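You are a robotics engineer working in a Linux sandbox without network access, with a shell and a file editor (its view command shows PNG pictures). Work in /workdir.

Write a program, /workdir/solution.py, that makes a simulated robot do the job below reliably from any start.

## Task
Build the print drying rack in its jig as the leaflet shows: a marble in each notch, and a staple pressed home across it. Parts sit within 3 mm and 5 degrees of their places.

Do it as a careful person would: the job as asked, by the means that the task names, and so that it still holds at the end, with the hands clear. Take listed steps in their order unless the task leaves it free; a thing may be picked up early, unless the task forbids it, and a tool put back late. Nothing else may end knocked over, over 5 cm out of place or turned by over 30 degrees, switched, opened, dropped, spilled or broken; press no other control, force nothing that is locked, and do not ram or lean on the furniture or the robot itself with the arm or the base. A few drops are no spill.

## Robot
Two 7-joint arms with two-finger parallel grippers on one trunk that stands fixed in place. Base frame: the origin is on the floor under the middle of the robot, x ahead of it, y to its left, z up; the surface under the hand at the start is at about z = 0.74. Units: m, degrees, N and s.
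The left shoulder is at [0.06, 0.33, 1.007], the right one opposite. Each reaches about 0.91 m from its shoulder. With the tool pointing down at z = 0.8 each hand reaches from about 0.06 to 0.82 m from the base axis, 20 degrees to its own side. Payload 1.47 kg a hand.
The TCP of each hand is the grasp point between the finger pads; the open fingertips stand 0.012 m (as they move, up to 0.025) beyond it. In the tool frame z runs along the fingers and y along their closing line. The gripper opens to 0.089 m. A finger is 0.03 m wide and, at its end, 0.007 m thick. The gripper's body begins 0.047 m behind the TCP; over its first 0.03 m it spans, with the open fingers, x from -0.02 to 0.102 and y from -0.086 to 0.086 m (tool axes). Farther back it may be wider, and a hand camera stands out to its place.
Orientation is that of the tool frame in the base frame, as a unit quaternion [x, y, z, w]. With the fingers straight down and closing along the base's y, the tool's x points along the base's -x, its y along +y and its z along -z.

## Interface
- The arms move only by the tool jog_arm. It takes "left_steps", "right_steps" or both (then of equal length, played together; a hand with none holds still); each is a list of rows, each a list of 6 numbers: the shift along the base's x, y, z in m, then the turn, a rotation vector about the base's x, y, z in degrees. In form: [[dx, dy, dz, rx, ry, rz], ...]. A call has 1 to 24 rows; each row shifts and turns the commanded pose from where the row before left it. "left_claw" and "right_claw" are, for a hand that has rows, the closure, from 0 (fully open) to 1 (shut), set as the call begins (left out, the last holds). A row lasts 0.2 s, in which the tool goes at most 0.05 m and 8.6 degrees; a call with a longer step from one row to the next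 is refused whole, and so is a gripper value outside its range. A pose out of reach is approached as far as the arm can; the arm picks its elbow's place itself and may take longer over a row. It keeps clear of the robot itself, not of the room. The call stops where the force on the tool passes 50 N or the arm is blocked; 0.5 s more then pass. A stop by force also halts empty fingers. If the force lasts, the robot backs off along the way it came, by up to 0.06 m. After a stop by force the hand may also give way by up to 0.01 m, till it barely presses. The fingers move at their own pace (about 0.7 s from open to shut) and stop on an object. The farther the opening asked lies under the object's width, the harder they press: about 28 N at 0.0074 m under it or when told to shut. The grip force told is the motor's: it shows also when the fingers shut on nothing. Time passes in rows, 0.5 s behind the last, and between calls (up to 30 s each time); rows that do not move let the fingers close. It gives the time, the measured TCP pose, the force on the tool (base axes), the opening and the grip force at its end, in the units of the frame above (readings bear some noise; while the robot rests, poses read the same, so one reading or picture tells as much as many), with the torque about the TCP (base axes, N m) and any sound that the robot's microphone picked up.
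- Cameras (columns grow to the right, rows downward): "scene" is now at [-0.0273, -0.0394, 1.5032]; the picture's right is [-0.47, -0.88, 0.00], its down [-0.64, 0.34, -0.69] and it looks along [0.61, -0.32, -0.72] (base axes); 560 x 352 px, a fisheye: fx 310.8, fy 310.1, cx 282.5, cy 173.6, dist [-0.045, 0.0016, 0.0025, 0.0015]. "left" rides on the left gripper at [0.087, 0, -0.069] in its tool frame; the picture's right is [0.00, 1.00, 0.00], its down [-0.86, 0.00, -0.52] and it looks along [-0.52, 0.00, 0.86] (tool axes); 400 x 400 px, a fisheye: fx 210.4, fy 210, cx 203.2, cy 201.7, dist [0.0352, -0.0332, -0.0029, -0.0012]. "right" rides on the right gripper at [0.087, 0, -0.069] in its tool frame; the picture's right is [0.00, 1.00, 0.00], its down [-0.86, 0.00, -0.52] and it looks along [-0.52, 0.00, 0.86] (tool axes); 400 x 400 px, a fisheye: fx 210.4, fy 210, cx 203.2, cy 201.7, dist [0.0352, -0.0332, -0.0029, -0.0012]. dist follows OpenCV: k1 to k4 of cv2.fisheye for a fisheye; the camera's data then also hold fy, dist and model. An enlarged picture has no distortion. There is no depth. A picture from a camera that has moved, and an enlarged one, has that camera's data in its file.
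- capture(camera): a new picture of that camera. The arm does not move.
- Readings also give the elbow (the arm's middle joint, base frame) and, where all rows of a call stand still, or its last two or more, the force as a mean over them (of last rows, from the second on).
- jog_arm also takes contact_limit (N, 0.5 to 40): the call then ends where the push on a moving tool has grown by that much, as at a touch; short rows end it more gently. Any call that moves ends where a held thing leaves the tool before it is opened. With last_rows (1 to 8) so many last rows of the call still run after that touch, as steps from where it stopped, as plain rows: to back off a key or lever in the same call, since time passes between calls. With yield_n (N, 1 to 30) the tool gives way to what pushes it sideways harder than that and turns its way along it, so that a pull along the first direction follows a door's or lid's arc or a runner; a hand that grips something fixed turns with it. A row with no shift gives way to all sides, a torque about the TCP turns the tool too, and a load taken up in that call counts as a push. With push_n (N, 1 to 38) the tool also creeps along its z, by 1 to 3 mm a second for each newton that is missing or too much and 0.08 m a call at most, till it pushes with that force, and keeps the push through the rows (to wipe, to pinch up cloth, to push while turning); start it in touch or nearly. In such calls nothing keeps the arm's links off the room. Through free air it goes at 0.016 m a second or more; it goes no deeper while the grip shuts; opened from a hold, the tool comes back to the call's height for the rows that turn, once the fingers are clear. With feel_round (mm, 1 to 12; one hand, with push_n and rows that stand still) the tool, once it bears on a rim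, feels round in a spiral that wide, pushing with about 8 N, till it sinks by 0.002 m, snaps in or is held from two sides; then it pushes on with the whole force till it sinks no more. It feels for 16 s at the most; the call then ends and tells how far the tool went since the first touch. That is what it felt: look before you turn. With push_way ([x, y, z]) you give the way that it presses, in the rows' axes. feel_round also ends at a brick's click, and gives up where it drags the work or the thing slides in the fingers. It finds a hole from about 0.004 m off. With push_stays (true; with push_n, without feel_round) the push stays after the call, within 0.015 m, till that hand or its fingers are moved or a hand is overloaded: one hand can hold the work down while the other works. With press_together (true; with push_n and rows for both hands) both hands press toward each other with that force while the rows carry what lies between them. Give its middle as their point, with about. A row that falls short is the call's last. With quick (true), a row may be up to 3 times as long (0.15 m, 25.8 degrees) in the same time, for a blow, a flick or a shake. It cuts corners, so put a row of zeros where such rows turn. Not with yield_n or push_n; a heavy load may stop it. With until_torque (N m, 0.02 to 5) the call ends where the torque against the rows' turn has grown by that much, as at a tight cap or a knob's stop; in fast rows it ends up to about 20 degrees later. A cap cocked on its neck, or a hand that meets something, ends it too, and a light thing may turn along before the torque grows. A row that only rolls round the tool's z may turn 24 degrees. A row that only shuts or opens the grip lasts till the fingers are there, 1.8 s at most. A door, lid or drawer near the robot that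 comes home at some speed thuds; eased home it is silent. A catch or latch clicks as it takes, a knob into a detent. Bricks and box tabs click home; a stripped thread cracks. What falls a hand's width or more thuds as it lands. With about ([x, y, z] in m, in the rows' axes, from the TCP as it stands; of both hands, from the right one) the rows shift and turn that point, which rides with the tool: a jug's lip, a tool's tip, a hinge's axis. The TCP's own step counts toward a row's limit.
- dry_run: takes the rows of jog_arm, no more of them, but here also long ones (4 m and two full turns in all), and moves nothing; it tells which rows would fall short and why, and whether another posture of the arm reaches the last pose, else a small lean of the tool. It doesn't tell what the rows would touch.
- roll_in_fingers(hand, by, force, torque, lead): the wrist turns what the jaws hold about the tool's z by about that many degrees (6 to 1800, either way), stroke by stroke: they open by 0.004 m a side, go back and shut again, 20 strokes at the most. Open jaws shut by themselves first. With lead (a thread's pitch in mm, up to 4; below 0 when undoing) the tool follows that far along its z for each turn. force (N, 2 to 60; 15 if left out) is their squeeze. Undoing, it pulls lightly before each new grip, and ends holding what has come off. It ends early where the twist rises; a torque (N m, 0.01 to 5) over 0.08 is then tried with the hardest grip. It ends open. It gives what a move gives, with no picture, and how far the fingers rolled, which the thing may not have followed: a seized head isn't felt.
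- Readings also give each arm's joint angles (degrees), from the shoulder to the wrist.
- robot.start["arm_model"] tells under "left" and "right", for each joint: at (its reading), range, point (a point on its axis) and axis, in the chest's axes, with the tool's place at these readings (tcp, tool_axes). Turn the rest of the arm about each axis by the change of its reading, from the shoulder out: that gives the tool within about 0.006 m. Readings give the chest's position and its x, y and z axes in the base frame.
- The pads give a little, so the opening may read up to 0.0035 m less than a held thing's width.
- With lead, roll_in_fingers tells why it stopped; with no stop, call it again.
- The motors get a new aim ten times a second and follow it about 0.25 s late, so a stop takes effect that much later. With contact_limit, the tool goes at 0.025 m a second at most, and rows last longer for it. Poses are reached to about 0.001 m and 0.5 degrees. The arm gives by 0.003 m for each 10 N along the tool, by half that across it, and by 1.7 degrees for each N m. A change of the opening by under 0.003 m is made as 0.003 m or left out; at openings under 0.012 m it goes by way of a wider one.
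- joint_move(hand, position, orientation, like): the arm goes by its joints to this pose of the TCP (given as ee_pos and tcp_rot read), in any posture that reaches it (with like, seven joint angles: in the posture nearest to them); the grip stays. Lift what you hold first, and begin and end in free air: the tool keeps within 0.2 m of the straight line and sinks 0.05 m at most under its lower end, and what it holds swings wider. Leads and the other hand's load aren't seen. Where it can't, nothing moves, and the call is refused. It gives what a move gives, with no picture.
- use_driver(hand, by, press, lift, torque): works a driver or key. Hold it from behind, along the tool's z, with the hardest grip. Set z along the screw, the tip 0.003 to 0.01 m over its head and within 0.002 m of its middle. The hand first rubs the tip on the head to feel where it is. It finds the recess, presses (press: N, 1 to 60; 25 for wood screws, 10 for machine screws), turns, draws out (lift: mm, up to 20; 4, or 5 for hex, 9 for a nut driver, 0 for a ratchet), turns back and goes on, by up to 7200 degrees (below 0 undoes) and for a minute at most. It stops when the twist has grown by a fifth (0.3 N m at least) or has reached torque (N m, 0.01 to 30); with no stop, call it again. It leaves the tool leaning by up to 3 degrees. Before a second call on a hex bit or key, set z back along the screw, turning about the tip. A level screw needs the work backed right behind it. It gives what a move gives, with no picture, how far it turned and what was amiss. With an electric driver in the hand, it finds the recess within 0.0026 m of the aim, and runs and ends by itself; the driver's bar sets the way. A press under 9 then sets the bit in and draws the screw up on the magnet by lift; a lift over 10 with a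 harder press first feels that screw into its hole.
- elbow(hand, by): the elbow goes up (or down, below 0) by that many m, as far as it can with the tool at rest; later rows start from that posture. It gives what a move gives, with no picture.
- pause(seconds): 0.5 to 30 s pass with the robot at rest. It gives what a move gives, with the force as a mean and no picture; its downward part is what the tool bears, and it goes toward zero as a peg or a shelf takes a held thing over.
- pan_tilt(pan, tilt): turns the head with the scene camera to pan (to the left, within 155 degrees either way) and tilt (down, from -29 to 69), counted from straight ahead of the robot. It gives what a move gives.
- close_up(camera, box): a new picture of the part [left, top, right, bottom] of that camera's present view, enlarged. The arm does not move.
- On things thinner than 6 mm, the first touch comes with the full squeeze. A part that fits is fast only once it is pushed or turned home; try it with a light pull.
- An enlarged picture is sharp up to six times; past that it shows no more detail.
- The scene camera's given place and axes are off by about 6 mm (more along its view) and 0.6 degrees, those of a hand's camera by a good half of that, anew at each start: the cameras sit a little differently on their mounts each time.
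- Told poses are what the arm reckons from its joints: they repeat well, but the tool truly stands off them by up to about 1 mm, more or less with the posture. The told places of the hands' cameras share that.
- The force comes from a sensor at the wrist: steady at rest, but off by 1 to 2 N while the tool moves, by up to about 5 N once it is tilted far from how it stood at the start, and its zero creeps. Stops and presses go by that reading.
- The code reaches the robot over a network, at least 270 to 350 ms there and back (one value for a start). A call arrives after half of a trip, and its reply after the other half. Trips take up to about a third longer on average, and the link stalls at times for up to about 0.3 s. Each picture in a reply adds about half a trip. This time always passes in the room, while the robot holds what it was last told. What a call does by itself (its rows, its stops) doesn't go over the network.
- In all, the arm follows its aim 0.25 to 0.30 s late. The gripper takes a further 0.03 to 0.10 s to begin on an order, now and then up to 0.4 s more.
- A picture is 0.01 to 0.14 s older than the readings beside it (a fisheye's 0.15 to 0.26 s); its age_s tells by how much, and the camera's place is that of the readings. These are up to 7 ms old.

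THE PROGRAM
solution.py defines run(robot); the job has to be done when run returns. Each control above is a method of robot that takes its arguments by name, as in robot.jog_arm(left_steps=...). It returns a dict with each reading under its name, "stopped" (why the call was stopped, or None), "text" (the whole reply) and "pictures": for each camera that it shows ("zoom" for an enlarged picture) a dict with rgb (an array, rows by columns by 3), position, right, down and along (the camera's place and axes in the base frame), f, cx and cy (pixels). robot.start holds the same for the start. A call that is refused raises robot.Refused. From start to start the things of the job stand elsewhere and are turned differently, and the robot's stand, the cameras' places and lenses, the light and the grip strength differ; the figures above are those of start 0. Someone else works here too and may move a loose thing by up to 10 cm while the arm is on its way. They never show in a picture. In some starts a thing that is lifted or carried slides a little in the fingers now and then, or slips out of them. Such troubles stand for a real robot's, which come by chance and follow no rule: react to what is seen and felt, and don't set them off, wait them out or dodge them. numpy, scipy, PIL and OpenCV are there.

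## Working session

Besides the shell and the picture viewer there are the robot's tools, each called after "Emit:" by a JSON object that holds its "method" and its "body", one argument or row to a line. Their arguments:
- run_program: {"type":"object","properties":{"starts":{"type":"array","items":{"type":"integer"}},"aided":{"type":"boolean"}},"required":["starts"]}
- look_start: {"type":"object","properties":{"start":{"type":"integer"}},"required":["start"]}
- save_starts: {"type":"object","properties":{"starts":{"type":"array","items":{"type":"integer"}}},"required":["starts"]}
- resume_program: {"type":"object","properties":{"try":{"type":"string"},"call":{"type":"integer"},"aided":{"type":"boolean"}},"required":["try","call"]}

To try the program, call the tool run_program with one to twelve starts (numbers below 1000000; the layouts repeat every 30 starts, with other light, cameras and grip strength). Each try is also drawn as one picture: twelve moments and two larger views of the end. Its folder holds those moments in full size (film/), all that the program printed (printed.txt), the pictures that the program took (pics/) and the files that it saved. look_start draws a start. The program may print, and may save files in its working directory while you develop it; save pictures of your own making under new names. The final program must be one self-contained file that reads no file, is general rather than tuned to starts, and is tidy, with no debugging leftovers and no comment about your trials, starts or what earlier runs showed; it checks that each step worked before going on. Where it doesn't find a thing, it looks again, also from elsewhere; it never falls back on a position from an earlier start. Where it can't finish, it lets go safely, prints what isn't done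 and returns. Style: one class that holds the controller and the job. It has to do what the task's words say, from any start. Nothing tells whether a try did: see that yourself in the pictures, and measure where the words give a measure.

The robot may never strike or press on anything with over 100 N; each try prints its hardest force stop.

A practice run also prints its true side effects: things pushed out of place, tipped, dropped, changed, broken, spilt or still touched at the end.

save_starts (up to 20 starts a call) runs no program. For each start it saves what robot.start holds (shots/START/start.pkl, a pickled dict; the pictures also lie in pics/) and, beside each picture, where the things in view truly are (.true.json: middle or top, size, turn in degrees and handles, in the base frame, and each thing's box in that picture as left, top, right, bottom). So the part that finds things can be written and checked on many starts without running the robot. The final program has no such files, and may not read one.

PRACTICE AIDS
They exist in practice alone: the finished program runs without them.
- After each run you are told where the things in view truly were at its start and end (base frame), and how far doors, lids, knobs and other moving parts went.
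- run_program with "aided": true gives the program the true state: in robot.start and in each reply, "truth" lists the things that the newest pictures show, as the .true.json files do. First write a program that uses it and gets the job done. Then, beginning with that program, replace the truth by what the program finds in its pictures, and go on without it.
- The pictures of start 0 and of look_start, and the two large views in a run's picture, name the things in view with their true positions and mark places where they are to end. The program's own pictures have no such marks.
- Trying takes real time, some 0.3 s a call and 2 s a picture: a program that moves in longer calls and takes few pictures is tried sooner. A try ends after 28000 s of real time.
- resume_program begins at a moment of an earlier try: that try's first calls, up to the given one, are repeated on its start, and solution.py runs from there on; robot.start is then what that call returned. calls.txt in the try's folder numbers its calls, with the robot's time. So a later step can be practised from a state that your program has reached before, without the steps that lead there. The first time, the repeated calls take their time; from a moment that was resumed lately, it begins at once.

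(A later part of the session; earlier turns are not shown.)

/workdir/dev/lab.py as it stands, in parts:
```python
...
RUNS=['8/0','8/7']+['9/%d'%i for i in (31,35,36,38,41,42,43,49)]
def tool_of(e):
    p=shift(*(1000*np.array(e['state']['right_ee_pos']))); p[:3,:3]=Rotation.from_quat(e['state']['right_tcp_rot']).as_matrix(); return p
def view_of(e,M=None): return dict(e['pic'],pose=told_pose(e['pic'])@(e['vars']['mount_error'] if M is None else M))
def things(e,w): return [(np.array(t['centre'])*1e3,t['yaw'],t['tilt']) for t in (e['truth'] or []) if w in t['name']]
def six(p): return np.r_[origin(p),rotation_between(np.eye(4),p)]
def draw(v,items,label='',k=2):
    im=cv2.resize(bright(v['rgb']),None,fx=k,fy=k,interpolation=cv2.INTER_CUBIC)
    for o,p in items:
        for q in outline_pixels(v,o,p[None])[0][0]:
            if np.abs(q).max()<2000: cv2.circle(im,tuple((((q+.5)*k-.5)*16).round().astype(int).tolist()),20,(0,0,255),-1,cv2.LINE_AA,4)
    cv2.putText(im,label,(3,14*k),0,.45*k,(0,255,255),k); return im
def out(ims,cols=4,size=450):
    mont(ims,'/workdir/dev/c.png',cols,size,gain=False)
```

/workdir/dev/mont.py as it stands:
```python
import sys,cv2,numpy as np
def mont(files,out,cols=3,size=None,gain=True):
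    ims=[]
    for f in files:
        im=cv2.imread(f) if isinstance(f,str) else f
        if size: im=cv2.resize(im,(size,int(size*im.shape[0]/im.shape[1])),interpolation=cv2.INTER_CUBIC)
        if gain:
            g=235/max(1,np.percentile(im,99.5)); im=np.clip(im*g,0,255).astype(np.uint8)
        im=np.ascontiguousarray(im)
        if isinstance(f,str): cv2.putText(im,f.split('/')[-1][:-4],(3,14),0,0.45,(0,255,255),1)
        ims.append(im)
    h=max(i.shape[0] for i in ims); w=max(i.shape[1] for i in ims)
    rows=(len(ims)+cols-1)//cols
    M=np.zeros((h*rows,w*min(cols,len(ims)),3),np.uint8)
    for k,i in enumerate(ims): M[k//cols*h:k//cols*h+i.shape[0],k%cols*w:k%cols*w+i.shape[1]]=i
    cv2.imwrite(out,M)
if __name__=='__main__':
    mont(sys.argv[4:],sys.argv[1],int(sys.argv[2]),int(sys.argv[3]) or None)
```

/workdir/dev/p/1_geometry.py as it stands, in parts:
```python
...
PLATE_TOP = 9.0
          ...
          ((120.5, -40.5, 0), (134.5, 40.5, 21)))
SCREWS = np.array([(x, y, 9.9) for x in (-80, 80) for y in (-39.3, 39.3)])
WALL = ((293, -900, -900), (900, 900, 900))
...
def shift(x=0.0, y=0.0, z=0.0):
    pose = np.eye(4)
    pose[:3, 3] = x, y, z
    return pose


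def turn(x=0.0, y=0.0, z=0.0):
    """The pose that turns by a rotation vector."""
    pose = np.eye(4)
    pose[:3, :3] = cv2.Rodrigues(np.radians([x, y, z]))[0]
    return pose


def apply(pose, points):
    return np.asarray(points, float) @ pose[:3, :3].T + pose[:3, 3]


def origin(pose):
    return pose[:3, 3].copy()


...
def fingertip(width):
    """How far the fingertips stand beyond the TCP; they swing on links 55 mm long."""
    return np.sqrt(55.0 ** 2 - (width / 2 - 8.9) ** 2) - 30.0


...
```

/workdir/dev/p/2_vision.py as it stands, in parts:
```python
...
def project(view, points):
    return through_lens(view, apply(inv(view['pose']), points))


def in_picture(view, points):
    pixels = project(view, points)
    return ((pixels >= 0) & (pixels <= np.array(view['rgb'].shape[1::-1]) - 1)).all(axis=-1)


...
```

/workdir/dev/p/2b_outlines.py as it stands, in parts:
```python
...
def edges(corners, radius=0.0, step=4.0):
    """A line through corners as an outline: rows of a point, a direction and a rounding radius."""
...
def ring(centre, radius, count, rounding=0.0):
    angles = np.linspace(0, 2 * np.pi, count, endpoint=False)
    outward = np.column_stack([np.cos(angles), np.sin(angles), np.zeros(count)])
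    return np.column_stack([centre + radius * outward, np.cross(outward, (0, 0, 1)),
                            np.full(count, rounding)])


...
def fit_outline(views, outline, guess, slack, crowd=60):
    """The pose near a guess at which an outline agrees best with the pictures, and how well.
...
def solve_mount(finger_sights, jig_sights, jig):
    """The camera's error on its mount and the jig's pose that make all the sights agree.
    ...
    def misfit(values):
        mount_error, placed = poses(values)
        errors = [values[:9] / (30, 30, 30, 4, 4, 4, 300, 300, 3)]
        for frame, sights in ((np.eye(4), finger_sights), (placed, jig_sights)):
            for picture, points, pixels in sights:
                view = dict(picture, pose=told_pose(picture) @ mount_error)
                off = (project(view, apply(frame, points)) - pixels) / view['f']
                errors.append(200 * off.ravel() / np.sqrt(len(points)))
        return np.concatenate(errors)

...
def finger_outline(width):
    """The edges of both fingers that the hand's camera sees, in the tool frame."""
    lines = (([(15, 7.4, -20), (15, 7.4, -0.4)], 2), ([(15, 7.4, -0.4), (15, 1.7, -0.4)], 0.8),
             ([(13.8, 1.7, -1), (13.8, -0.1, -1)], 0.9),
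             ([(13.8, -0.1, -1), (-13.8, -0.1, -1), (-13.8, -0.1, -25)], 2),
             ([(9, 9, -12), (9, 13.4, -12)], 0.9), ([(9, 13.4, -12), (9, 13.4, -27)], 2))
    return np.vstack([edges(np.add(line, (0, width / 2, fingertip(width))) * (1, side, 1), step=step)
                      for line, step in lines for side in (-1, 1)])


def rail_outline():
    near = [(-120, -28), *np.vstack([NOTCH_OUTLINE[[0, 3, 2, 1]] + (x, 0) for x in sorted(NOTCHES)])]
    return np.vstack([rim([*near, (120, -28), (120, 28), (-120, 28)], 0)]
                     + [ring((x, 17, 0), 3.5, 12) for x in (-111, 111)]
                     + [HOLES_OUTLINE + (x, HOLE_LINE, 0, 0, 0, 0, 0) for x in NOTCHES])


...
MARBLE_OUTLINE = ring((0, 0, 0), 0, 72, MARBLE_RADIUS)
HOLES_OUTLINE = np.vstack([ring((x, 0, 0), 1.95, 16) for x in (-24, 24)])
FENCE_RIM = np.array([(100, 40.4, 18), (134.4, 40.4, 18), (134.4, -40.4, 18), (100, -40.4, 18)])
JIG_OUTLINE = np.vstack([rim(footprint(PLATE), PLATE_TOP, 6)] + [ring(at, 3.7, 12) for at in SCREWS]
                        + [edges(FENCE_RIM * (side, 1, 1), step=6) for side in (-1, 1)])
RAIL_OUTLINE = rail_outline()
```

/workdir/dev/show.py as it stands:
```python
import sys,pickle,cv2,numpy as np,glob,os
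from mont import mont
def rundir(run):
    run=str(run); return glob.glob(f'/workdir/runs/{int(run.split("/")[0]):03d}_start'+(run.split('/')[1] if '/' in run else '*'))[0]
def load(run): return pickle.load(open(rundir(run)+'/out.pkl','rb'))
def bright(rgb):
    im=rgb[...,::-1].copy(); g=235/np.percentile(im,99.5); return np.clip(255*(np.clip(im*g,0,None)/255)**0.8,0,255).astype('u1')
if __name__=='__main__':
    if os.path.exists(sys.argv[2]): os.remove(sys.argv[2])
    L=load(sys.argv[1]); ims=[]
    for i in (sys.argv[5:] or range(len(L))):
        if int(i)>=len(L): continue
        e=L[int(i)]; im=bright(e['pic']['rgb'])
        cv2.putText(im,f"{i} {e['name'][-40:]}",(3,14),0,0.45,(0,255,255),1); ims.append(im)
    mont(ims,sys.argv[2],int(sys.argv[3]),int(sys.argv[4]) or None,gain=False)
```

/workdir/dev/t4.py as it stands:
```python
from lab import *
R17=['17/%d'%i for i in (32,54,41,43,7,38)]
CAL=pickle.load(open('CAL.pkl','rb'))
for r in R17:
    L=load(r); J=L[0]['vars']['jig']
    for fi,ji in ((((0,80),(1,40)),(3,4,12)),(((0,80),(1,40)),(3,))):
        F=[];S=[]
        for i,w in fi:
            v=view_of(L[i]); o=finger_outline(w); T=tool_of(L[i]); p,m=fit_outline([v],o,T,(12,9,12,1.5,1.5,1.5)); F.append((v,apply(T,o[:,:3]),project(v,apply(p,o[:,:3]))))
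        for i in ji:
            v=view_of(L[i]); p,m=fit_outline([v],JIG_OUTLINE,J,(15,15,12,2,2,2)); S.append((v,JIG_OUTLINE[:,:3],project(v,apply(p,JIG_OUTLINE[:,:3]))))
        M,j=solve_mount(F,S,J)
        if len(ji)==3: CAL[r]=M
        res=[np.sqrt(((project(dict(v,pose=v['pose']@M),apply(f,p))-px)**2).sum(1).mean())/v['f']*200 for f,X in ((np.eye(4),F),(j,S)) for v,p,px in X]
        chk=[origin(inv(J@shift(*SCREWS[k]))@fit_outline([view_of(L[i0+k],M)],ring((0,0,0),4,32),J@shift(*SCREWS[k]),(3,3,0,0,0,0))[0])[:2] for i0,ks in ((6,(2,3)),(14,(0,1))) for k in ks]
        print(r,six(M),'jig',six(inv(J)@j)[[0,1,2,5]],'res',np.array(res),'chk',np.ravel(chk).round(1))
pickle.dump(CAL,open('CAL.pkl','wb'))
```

```bash
cd /workdir/dev && python - <<'EOF'
p='p/2b_outlines.py'; s=open(p).read()
a=s.index("    lines = (([(15, 7.4"); b=s.index("def rail_outline")
s=s[:a]+'''    lines = (([(14.4, 7.4, -22), (14.4, 7.4, -2)], 2), ([(14.4, 7.4, -2), (14.4, 1.7, -2)], 0.8),
             ([(13.2, 1.7, -2.6), (13.2, -0.1, -2.6)], 0.9),
             ([(13.2, -0.1, -2.6), (-14.4, -0.1, -2.6), (-14.4, -0.1, -26)], 2),
             ([(8.4, 9, -13.6), (8.4, 13.4, -13.6)], 0.9), ([(8.4, 13.4, -13.6), (8.4, 13.4, -28)], 2))
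    return np.vstack([edges(np.add(line, (0, width / 2, fingertip(width))) * (1, side, 1), step=step)
                      for line, step in lines for side in (-1, 1)])


'''+s[b:]
s=s.replace("4, 4, 4, 300, 300, 3)","4, 4, 4, 300, 300, 5)")
open(p,'w').write(s)
EOF
sed -i 's/,(((0,80),(1,40)),(3,))):/,):/' t4.py; python t4.py
cat > t7.py <<'EOF'
from lab import *
CAL=pickle.load(open('CAL.pkl','rb')); rng=np.random.default_rng(1)
for r in ('8/7','9/38','9/43'):
    L=load(r); M=CAL['17/'+r.split('/')[1]]
    for i,e in enumerate(L[:26]):
        if 'dist' not in e['pic'] or not things(e,'notched'): continue
        c,y,t=things(e,'notched')[0]; R=shift(*c)@turn(z=y)@shift(z=13); v=view_of(e,M); t0=time.time()
        p,m=fit_outline([v],RAIL_OUTLINE,R@shift(*rng.uniform(-4,4,3))@turn(*rng.uniform(-2,2,3)),(10,10,10,6,6,6))
        print(r,i,e['name'][-20:],round(tool_of(e)[2,3]-R[2,3]),six(inv(R)@p),t,round(m,2),round(time.time()-t0,1))
EOF
python t7.py
```

```text
17/32 [-0.06  0.67 -1.44 -0.09  0.46  0.06] jig [-0.56  0.05  0.6   0.2 ] res [0.13 0.26 0.35 0.26 0.45] chk [-0.6  0.7 -1.2 -0.2  0.4  0.6 -0.4  0.2]
17/54 [-3.57  2.47  8.74  0.11  0.29  0.07] jig [ 0.04  0.16  0.15 -0.03] res [0.24 0.49 0.42 0.37 0.43] chk [-0.7  0.4 -0.6 -0.5  0.5  0.9  0.4  0. ]
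17/41 [-0.48  3.32  1.01 -0.23  0.32 -0.05] jig [ 0.42 -0.33  0.23  0.03] res [0.27 0.42 0.3  0.39 0.44] chk [ 0.  -0.  -0.2 -0.9  0.7  0.7  0.7 -0. ]
17/43 [ 2.31  0.96 -0.04 -0.19 -0.16  0.24] jig [-0.02 -0.34  0.1   0.12] res [0.19 0.39 0.29 0.33 0.49] chk [-0.3  0.1 -1.1 -0.8  0.1  0.5  0.1 -0.4]
17/7 [-1.31 -1.12 -5.27 -0.01  0.44 -0.16] jig [-0.21  0.12 -0.01  0.2 ] res [0.18 0.5  0.33 0.31 0.49] chk [-0.3  0.8 -1.1 -0.3  0.   0.9 -0.2 -0. ]
17/38 [-1.66  1.45  1.56 -0.03 -0.19 -0.21] jig [-0.89  0.05  0.55  0.18] res [0.38 0.41 0.36 0.37 0.49] chk [-1.2  0.6 -2.   0.1 -0.6  0.7 -0.7  0.4]
8/7 0 survey>look 225 [-0.34  0.42  0.17  0.64 -0.53 -0.11] 0 2.74 0.1
8/7 5 ail_step>survey>look 224 [-0.25  0.04  0.64  0.66 -0.43 -0.  ] 0 2.75 0.1
8/7 12 ail_step>survey>look 224 [ 0.21  0.1   0.73  0.59 -0.41 -0.05] 0 2.77 0.1
8/7 13 rail_step>look 66 [ 0.11 -0.79  0.62 -0.25  0.04 -0.06] 0 2.65 0.1
8/7 15 rail_step>look 6 [-0.12  0.2   0.55  0.08 -0.08  0.15] 0 2.36 0.1
8/7 16 rail_step>look 7 [ 0.06  0.35  0.92 -0.12 -0.03  0.11] 0 2.21 0.1
8/7 17 look 73 [ 0.14  0.65 -0.09 -1.67 -2.28  0.23] 3 1.66 0.1
8/7 18 ail_step>survey>look 218 [-0.92  0.36 -0.17 -0.38 -2.42  0.47] 3 2.6 0.1
8/7 19 rail_step>look 66 [-0.36  0.24  0.19 -2.17 -2.27  0.36] 3 2.56 0.1
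8/7 21 rail_step>look 6 [-0.86  0.54  0.04 -2.22 -2.34  0.44] 3 2.25 0.1
8/7 22 rail_step>look 6 [-0.52  1.01  0.27 -1.99 -2.13  0.43] 3 2.27 0.1
8/7 23 rail_step>look 9 [ 0.04  0.21  0.14 -0.57 -2.1  -0.29] 2 2.22 0.1
8/7 25 rail_step>look 9 [-0.05 -0.24  0.55  0.16 -2.35  0.21] 2 2.25 0.1
9/38 0 survey>look 224 [-0.38 -0.46  1.71 -0.57  0.33  0.18] 0 2.84 0.1
9/38 5 ail_step>survey>look 224 [-0.85 -0.32  1.3  -0.41  0.09  0.18] 0 2.82 0.1
9/38 6 rail_step>look 66 [-0.73 -0.04  1.24 -0.04 -0.12  0.07] 0 2.84 0.1
9/38 8 rail_step>look 7 [-1.21 -0.42  1.16 -0.13 -0.06  0.06] 0 2.6 0.1
9/38 9 rail_step>look 7 [-0.8  -0.11  1.13 -0.06 -0.06  0.05] 0 2.43 0.1
9/38 10 rail_step>look 6 [-0.57 -0.22  1.32 -0.02  0.09  0.42] 0 2.44 0.1
9/38 12 rail_step>look 7 [-0.85  0.31  1.64 -0.1   0.67  0.42] 1 2.33 0.1
9/38 13 rail_step>look 7 [-1.28 -0.25  1.31  0.11 -0.01  0.18] 0 2.41 0.1
9/38 14 rail_step>look 64 [-1.13  0.26  1.31 -0.03 -0.13  0.3 ] 0 2.64 0.1
9/38 16 ble_step>survey>look 216 [-1.1   0.26  0.82  0.24  0.11  0.44] 0 2.63 0.1
9/38 24 ble_step>survey>look 215 [-0.85 -0.14  1.41 -0.02 -0.    0.4 ] 0 2.61 0.1
9/43 0 survey>look 225 [ 0.33 -0.13  0.6  -0.67  0.31 -0.15] 0 2.24 0.1
9/43 5 ail_step>survey>look 224 [ 0.54  0.05  1.02 -0.68  0.2  -0.11] 0 2.18 0.1
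9/43 12 ail_step>survey>look 224 [ 0.06 -0.09  0.79 -0.88  0.42 -0.2 ] 0 2.26 0.1
9/43 19 ail_step>survey>look 224 [ 0.34 -0.44  1.22 -0.5   0.23 -0.09] 0 2.24 0.1
9/43 20 rail_step>look 66 [ 0.45  0.02  0.97 -0.    0.02 -0.3 ] 0 2.56 0.1
9/43 22 rail_step>look 7 [ 0.07  0.11  1.24  0.08 -0.03  0.07] 0 2.32 0.1
9/43 23 rail_step>look 6 [ 0.58 -0.07  0.74  0.18 -0.02  0.07] 0 2.24 0.1
9/43 24 rail_step>look 7 [ 0.38 -0.61  0.67  0.11  0.11  0.17] 0 2.23 0.1
```

```bash
cd /workdir/dev && python - <<'EOF'
p='p/2b_outlines.py'; s=open(p).read()
a=s.index("    lines = (([(14.4, 7.4"); b=s.index("    return np.vstack([edges(np.add(line")
s=s[:a]+'''    lines = (([(14.4, 7.4, -21), (14.4, 7.4, -1)], 2), ([(14.4, 7.4, -1), (14.4, 1.7, -1)], 0.8),
             ([(13.2, 1.7, -1.6), (13.2, -0.1, -1.6)], 0.9),
             ([(13.2, -0.1, -1.6), (-14.4, -0.1, -1.6), (-14.4, -0.1, -25)], 2),
             ([(8.4, 9, -12.6), (8.4, 13.4, -12.6)], 0.9), ([(8.4, 13.4, -12.6), (8.4, 13.4, -27)], 2))
'''+s[b:]
s=s.replace("(100, 40.4, 18), (134.4, 40.4, 18), (134.4, -40.4, 18), (100, -40.4, 18)","(100, 40.4, 17), (134.4, 40.4, 17), (134.4, -40.4, 17), (100, -40.4, 17)").replace("PLATE_TOP, 6)","PLATE_TOP - 1, 6)")
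open(p,'w').write(s)
p='p/1_geometry.py'; s=open(p).read()
s=s.replace("(x, y, 9.9) for","(x, y, PLATE_TOP) for")
open(p,'w').write(s)
EOF
python t4.py | cut -c1-110
cat > t8.py <<'EOF'
from lab import *
# calibration of the older runs from whatever finger and jig pictures they hold
CAL=pickle.load(open('CAL.pkl','rb'))
for r in RUNS:
    k='17/'+r.split('/')[1]
    if k in CAL: CAL[r]=CAL[k]; continue
    L=load(r); J=L[1]['vars']['jig']; F=[];S=[]
    for i,e in enumerate(L):
        w=e['state']['right_width']*1e3
        if abs(w-60)<.5 and 'dist' not in e['pic'] and len(F)<2:
            v=view_of(e); o=finger_outline(60); T=tool_of(e); p,m=fit_outline([v],o,T,(12,9,12,1.5,1.5,1.5)); F.append((v,apply(T,o[:,:3]),project(v,apply(p,o[:,:3]))))
    for i in (0,2,3):
        v=view_of(L[i]); p,m=fit_outline([v],JIG_OUTLINE,J,(15,15,12,2,2,2)); o=JIG_OUTLINE[:,:3]; o=o[in_picture(v,apply(p,o))]; S.append((v,o,project(v,apply(p,o))))
    CAL[r],j=solve_mount(F,S,J); print(r,len(F),six(CAL[r]),six(inv(J)@j))
pickle.dump(CAL,open('CAL.pkl','wb'))
rng=np.random.default_rng(1); R={}; ims=[]
for r in RUNS:
    L=load(r)
    for i,e in enumerate(L):
        if 'dist' in e['pic'] or 'marble' not in e['name']: continue
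        v=view_of(e,CAL[r]); ms=[c for c,_,_ in things(e,'marble') if norm(project(v,c)-200)<90]
        if not ms: continue
        c=ms[0]; loc=apply(inv(tool_of(e)),c); kind='check' if loc[0]>50 else 'hover' if loc[2]>50 else 'held' if e['state']['right_width']<.022 else 'open'
        p,m=fit_outline([v],MARBLE_OUTLINE,shift(*c+rng.uniform(-2,2,3)),(6,6,6,0,0,0))
        R.setdefault(kind,[]).append(np.r_[apply(inv(tool_of(e)),origin(p))-loc,m])
        if norm(origin(p)-c)>3: ims.append(draw(v,[(MARBLE_OUTLINE,p)],f'{r} {i} {m:.2f} {R[kind][-1][:3].round(1)}'))
for k,x in R.items(): x=np.array(x); print(k,len(x),np.median(x,0),x.std(0),x.min(0),x.max(0))
print(len(ims)); out(ims[::max(1,len(ims)//8)][:8],4,400)
EOF
python t8.py
```

```text
17/32 [-0.11  0.13 -0.57 -0.1   0.48  0.04] jig [-0.56  0.03  0.61  0.23] res [0.11 0.24 0.35 0.26 0.46] chk [
17/54 [-3.58  1.95  9.6   0.11  0.3   0.07] jig [ 0.05  0.16  0.12 -0.03] res [0.24 0.47 0.42 0.38 0.46] chk [
17/41 [-0.49  2.75  1.85 -0.26  0.32 -0.05] jig [ 0.43 -0.32  0.26  0.03] res [0.3  0.42 0.34 0.38 0.45] chk [
17/43 [ 2.31  0.38  0.81 -0.21 -0.17  0.24] jig [-0.02 -0.34  0.04  0.13] res [0.18 0.38 0.32 0.38 0.53] chk [
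17/7 [-1.28 -1.71 -4.4  -0.04  0.43 -0.14] jig [-0.22  0.12 -0.05  0.18] res [0.17 0.51 0.35 0.31 0.49] chk [-
17/38 [-1.66  0.89  2.43 -0.06 -0.2  -0.21] jig [-0.87  0.02  0.57  0.17] res [0.38 0.4  0.38 0.37 0.49] chk [
8/0 2 [-2.    0.86  2.54  0.54  0.25 -0.17] [ 0.42 -0.24 -0.45  0.    0.    0.02]
9/31 2 [-2.73  4.13 -5.37 -0.27  0.21 -0.14] [-0.55  0.05  0.39  0.    0.   -0.06]
9/35 2 [-3.31  0.94  5.87 -0.33  0.49  0.27] [-0.15  0.5   0.64  0.    0.    0.12]
9/36 2 [ 3.12  1.55 -2.36 -0.11  0.01  0.18] [-0.59  0.4   0.9   0.    0.   -0.04]
9/42 2 [-0.02  0.19 -3.36 -0.34  0.43  0.08] [-0.25  0.31  0.6   0.    0.    0.16]
9/49 2 [ 1.95  1.95  5.21 -0.22  0.31 -0.35] [-0.68  0.38  0.48  0.    0.    0.07]
hover 33 [-0.37  0.13  0.24  2.08] [0.75 0.48 1.22 0.19] [-3.31 -0.74 -2.44  1.55] [0.74 1.21 5.04 2.39]
open 33 [-0.14  0.03 -0.1   2.37] [0.65 0.5  0.74 0.27] [-1.84 -0.83 -1.65  1.77] [0.93 0.96 1.26 3.01]
held 131 [-0.3   0.08 -0.26  2.12] [0.58 0.4  0.71 0.25] [-1.97 -0.88 -1.86  1.49] [1.   1.01 1.82 2.61]
check 24 [-0.21  0.15 -1.71  3.43] [0.44 0.43 0.45 0.2 ] [-1.32 -0.89 -2.18  3.03] [ 0.55  0.8  -0.45  3.73]
2
```

View /workdir/dev/c.png

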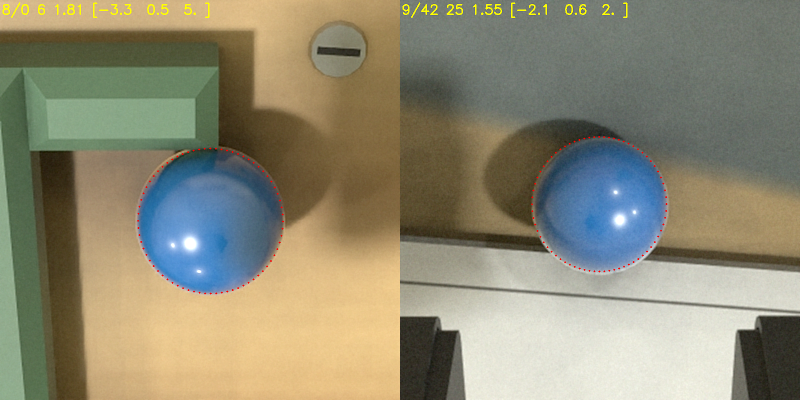

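```bash
cd /workdir/dev && cat > t9.py <<'EOF'
from lab import *
CAL=pickle.load(open('CAL.pkl','rb'))
rng=np.random.default_rng(1); R={}; ims=[]; good=[]
for r in RUNS:
    L=load(r)
    for i,e in enumerate(L):
        if 'dist' in e['pic'] or 'staple' not in e['name']: continue
        v=view_of(e,CAL[r]); T=tool_of(e); ms=[x for x in things(e,'staple') if norm(project(v,x[0])-200)<70]
        if not ms: continue
        c,y,t=min(ms,key=lambda x:norm(x[0]-origin(T))); S=shift(*c)@turn(z=y)@shift(z=9); loc=apply(inv(T),origin(S)); w=e['state']['right_width']*1e3
        if t>15: print('tilted',r,i,t); continue
        kind='check' if loc[0]>50 else 'hover' if loc[2]>50 else ('held' if c[2]>785 else 'heldlow') if 48<w<54 else 'open'
        o=STAPLE_OUTLINE if kind=='held' else STAPLE_OUTLINE[STAPLE_OUTLINE[:,2]>-7]
        sl=(3,5,4,12,3,10) if kind.startswith('held') else (3,4,0,3,0,3)
        p,m=fit_outline([v],o,S@shift(*rng.uniform(-1,1,2))@turn(*rng.uniform(-2,2,3)*(1,0,1)),sl)
        d=inv(S)@p; tips=apply(d,[(-24,0,-19.5),(24,0,-19.5)])-[(-24,0,-19.5),(24,0,-19.5)]
        R.setdefault(kind,[]).append(np.r_[six(d),m])
        if kind=='held':
            lab=f'{r} {i} {m:.2f} t{t} {six(d).round(1)}'
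            (ims if norm(origin(d))>2 or abs(abs(six(d)[3])-t)>3 else good).append(draw(v,[(o,p)],lab))
for k,x in R.items(): x=np.array(x); print(k,len(x),np.median(x,0),x.std(0),'\n    ',x.min(0),x.max(0))
print(len(ims),len(good)); out([i[:650] for i in ims[::max(1,len(ims)//6)][:6]+good[::20][:3]],3,0)
im=cv2.imread('c.png'); cv2.imwrite('c.png',cv2.resize(im,None,fx=.75,fy=.75,interpolation=cv2.INTER_AREA))
EOF
python t9.py
```

```text
tilted 9/38 66 20
hover 24 [-0.58  0.24 -0.01  1.2  -0.   -0.01  1.21] [0.47 0.77 0.02 2.51 0.02 1.03 0.25] 
     [-1.44 -1.84 -0.05 -4.59 -0.03 -1.75  0.91] [0.37 1.58 0.05 4.81 0.07 2.13 1.8 ]
open 26 [-0.49  0.56 -0.   -1.67 -0.    0.05  1.59] [0.84 0.58 0.02 2.77 0.02 0.91 0.38] 
     [-1.36 -0.75 -0.05 -4.74 -0.05 -3.28  0.62] [3.28 1.52 0.03 3.99 0.03 3.14 2.14]
heldlow 43 [ -0.8    2.28  -1.43 -10.69  -1.12  -1.25   1.79] [0.61 1.42 1.24 3.42 1.49 2.4  0.27] 
     [ -2.35  -4.29  -3.77 -13.64  -2.8   -4.24   1.22] [0.65 4.93 3.92 0.01 2.65 7.86 2.2 ]
held 77 [-0.34  0.71 -0.35 -1.63  0.2   0.22  1.5 ] [0.56 0.9  1.65 3.17 0.95 1.36 0.26] 
     [ -1.89  -0.81  -3.94 -11.01  -2.7   -5.89   1.06] [0.92 3.83 3.99 6.73 1.81 1.65 2.17]
check 18 [-0.2   0.61  0.    2.8   0.01  0.12  1.5 ] [0.8  0.5  0.01 0.55 0.01 0.54 0.18] 
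     [-1.02 -0.93 -0.03  2.03 -0.03 -1.29  1.14] [2.64 1.19 0.03 4.3  0.03 1.05 1.83]
35 42
```

View /workdir/dev/c.png

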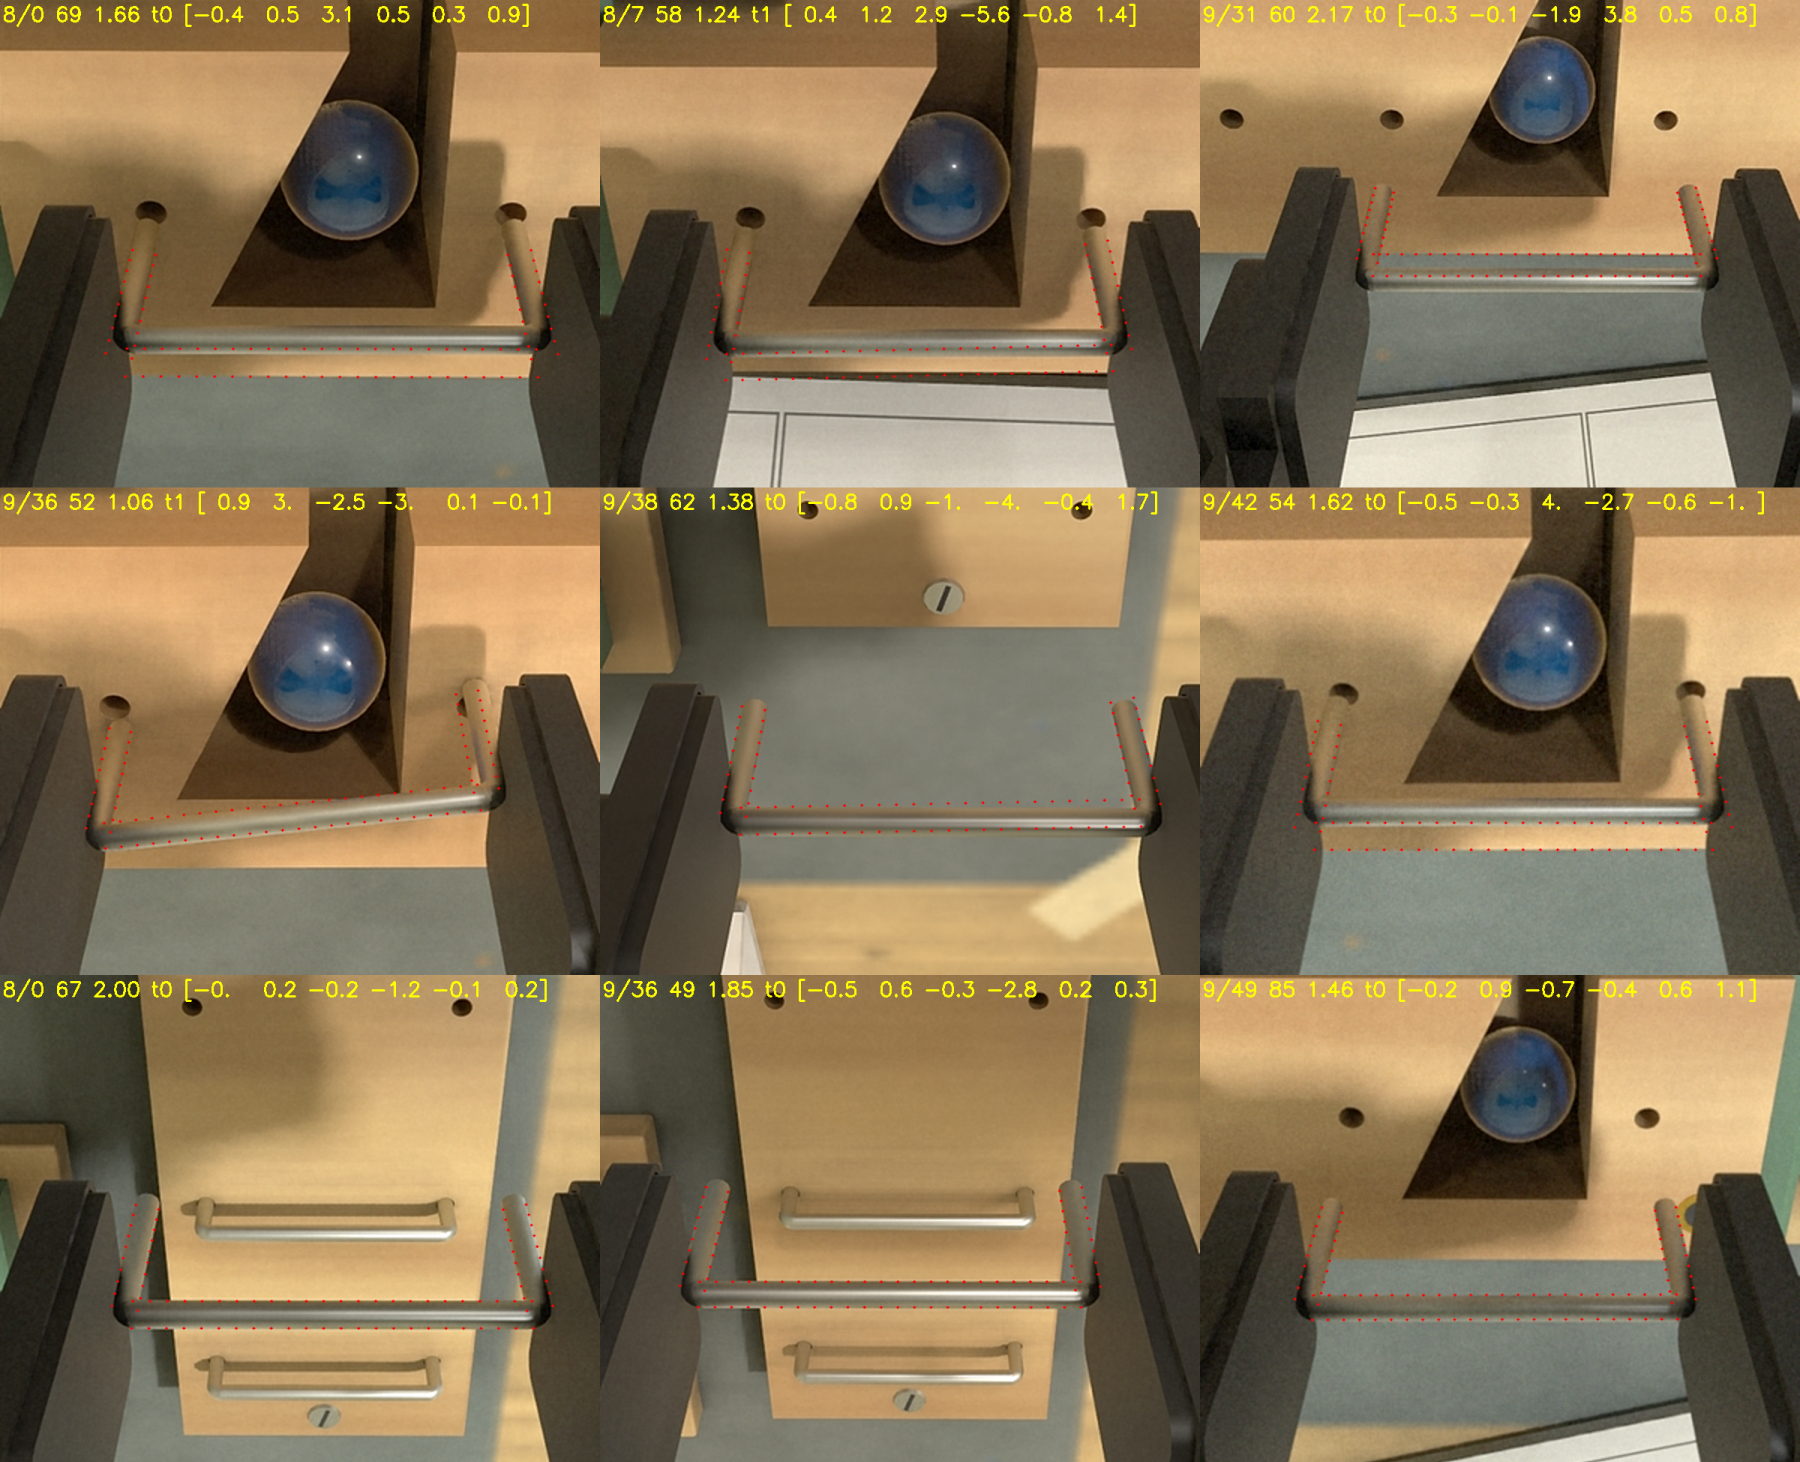

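```bash
cd /workdir/dev && cat > t9.py <<'EOF'
import lab
from lab import *
CAL=pickle.load(open('CAL.pkl','rb'))
def SO(bend=1.5,tip=-19.5,nt=24,barstep=3.0,rad=1.5):
    arc=[(24-bend+bend*np.sin(a),0,bend*np.cos(a)-bend) for a in np.radians(np.arange(0,91,15))]
    P=[edges([(0,0,0),arc[0]],s*rad,barstep) for s in(-1,1)]+[edges([arc[-1],(24,0,tip)],s*rad,1.5) for s in(-1,1)]+[edges(arc,s*rad) for s in (-1,1)]+[ring((24,0,tip),rad,nt)]
    h=np.vstack(P); return np.vstack([h,h*(-1,1,1,-1,1,1,1)])
def EF(s0=.8,s1=3,k=3,hp=0,pw=1):
    def f(view):
        raw=view['rgb'].astype(np.float32)
        image = cv2.GaussianBlur(raw, (0, 0), s0)
        if hp: image=image-.8*cv2.GaussianBlur(raw,(0,0),hp)
        along = cv2.Sobel(image, -1, 0, 1) - 1j * cv2.Sobel(image, -1, 1, 0)
        energy = (np.abs(along) ** 2).sum(axis=2)
        field = (along ** 2).sum(axis=2) / (cv2.GaussianBlur(energy, (0, 0), s1) + k * np.median(energy))
        field=field*(np.abs(field)+1e-3)**(pw-1)
        return np.dstack([field.real, field.imag]).astype(np.float32)
    return f
D=[]
for r in RUNS:
    L=load(r); z0=None
    for i,e in enumerate(L):
        if 'dist' in e['pic'] or 'staple' not in e['name']: continue
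        v=view_of(e,CAL[r]); T=tool_of(e); ms=[x for x in things(e,'staple') if norm(project(v,x[0])-200)<70]; w=e['state']['right_width']*1e3
        if not ms or not 48<w<54: continue
        c,y,t=min(ms,key=lambda x:norm(x[0]-origin(T))); S=shift(*c)@turn(z=y)@shift(z=9)
        if c[2]>785 and t<3: D.append((r,i,v,S,'lift' if c[2]>812 else 'over' if c[2]>795 else 'low'))
def test(name,o,ef,sl=(2,5,3,10,.5,10),show=False):
    lab.edge_field=ef; rng=np.random.default_rng(1); R={}; ims=[]
    for r,i,v,S,kind in D:
        p,m=fit_outline([v],o,S@shift(*rng.uniform(-1,1,2))@turn(*rng.uniform(-2,2,3)*(1,0,1)),sl)
        d=inv(S)@p; tp=apply(d,(0,0,-19.5))+(0,0,19.5)
        R.setdefault(kind,[]).append([tp[1]+.8*tp[2],tp[2],six(d)[3],six(d)[5],m])
        if show: ims.append((abs(tp[1]+.8*tp[2])+abs(tp[2])/2+abs(six(d)[5])/2,draw(v,[(o,p)],f'{r} {i} {np.round(R[kind][-1],1)}')[:650]))
    print(name,*[f'| {k} {np.median(x,0).round(1)} {np.std(x,0)[:4].round(2)}' for k,x in R.items()],flush=True)
    if show:
        out([i for _,i in sorted(ims,key=lambda a:-a[0])[:6]],3,0); im=cv2.imread('c.png'); cv2.imwrite('c.png',cv2.resize(im,None,fx=.7,fy=.7,interpolation=cv2.INTER_AREA))
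if __name__=='__main__':
    test('base',SO(),EF()); test('bar6',SO(barstep=6),EF()); test('pw.5',SO(barstep=4),EF(pw=.5)); test('hp',SO(barstep=4),EF(hp=2.5)); test('hp pw',SO(barstep=4),EF(hp=2.5,pw=.6))
    test('s1.2',SO(barstep=4),EF(s0=1.2,k=2)); test('k1',SO(barstep=4),EF(s0=1,k=1)); test('s1=2',SO(barstep=4),EF(s0=1,k=1.5,s1=2))
EOF
time python t9.py | sed 's/  */ /g'
```

```text
base | lift [ 0.5 0.3 -0.6 0.1 1.3] [0.64 0.67 1.52 0.45] | over [ 0.5 -0.1 0. 0.3 1.3] [0.68 0.82 2.46 1.29] | low [-2. -1.4 -6.9 -0. 1. ] [1.37 1.22 3.71 1.77]
bar6 | lift [ 0.5 0.3 -0.6 0.1 1.2] [0.54 0.58 1.27 0.3 ] | over [ 0.6 0.1 -0.6 0.4 1.3] [0.55 0.57 2.55 0.26] | low [-2. -1.1 -5.9 0. 0.9] [1.46 1.28 3.75 2.04]
pw.5 | lift [ 0.5 0.4 -0.7 0.1 0.9] [1.2 0.75 3.07 0.48] | over [ 0.5 0. -0.6 0.3 0.9] [0.55 0.58 1.76 0.29] | low [-2. -1.6 -8.4 0.2 0.7] [1.48 1.27 3.87 1.63]
hp | lift [ 0.5 0.2 -0.8 0.2 1.4] [0.55 0.66 1.55 0.37] | over [ 0.6 0.1 -0.4 0.3 1.5] [0.55 0.53 2.61 0.25] | low [-1.9 -0.4 -7.7 0.1 1. ] [1.47 1.14 4.19 1.66]
hp pw | lift [ 0.5 0.3 -0.8 0.2 0.9] [0.55 0.6 0.68 0.28] | over [ 0.5 0.1 -0.3 0.3 1. ] [0.55 0.54 1.75 0.27] | low [-1.7 -0.4 -7.4 0.1 0.7] [1.48 1.07 4.37 1.27]
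s1.2 | lift [ 0.5 0.3 -0.3 0.1 1.1] [1.09 0.67 3.14 0.42] | over [ 0.5 -0.1 0.2 0.3 1.2] [0.68 0.85 2.33 1.3 ] | low [-2.1 -1.6 -6.6 -0. 0.9] [1.44 1.15 4.06 1.93]
k1 | lift [ 0.5 0.3 -0.5 0.1 1.2] [0.88 0.65 2.47 0.41] | over [ 0.6 -0. 0.1 0.4 1.3] [0.55 0.59 2.49 0.28] | low [-2. -2. -6.6 0.1 0.9] [1.41 1.2 3.71 1.79]
s1=2 | lift [ 0.5 0.4 -0.6 0.1 1. ] [1.03 0.77 2.78 0.58] | over [ 0.5 -0. 0.2 0.4 1. ] [0.56 0.56 1.71 0.27] | low [-2. -1.5 -8.3 -0.1 0.8] [1.44 1.1 3.62 1.68]
real	0m59.287s
user	0m59.516s
sys	0m0.342s
```

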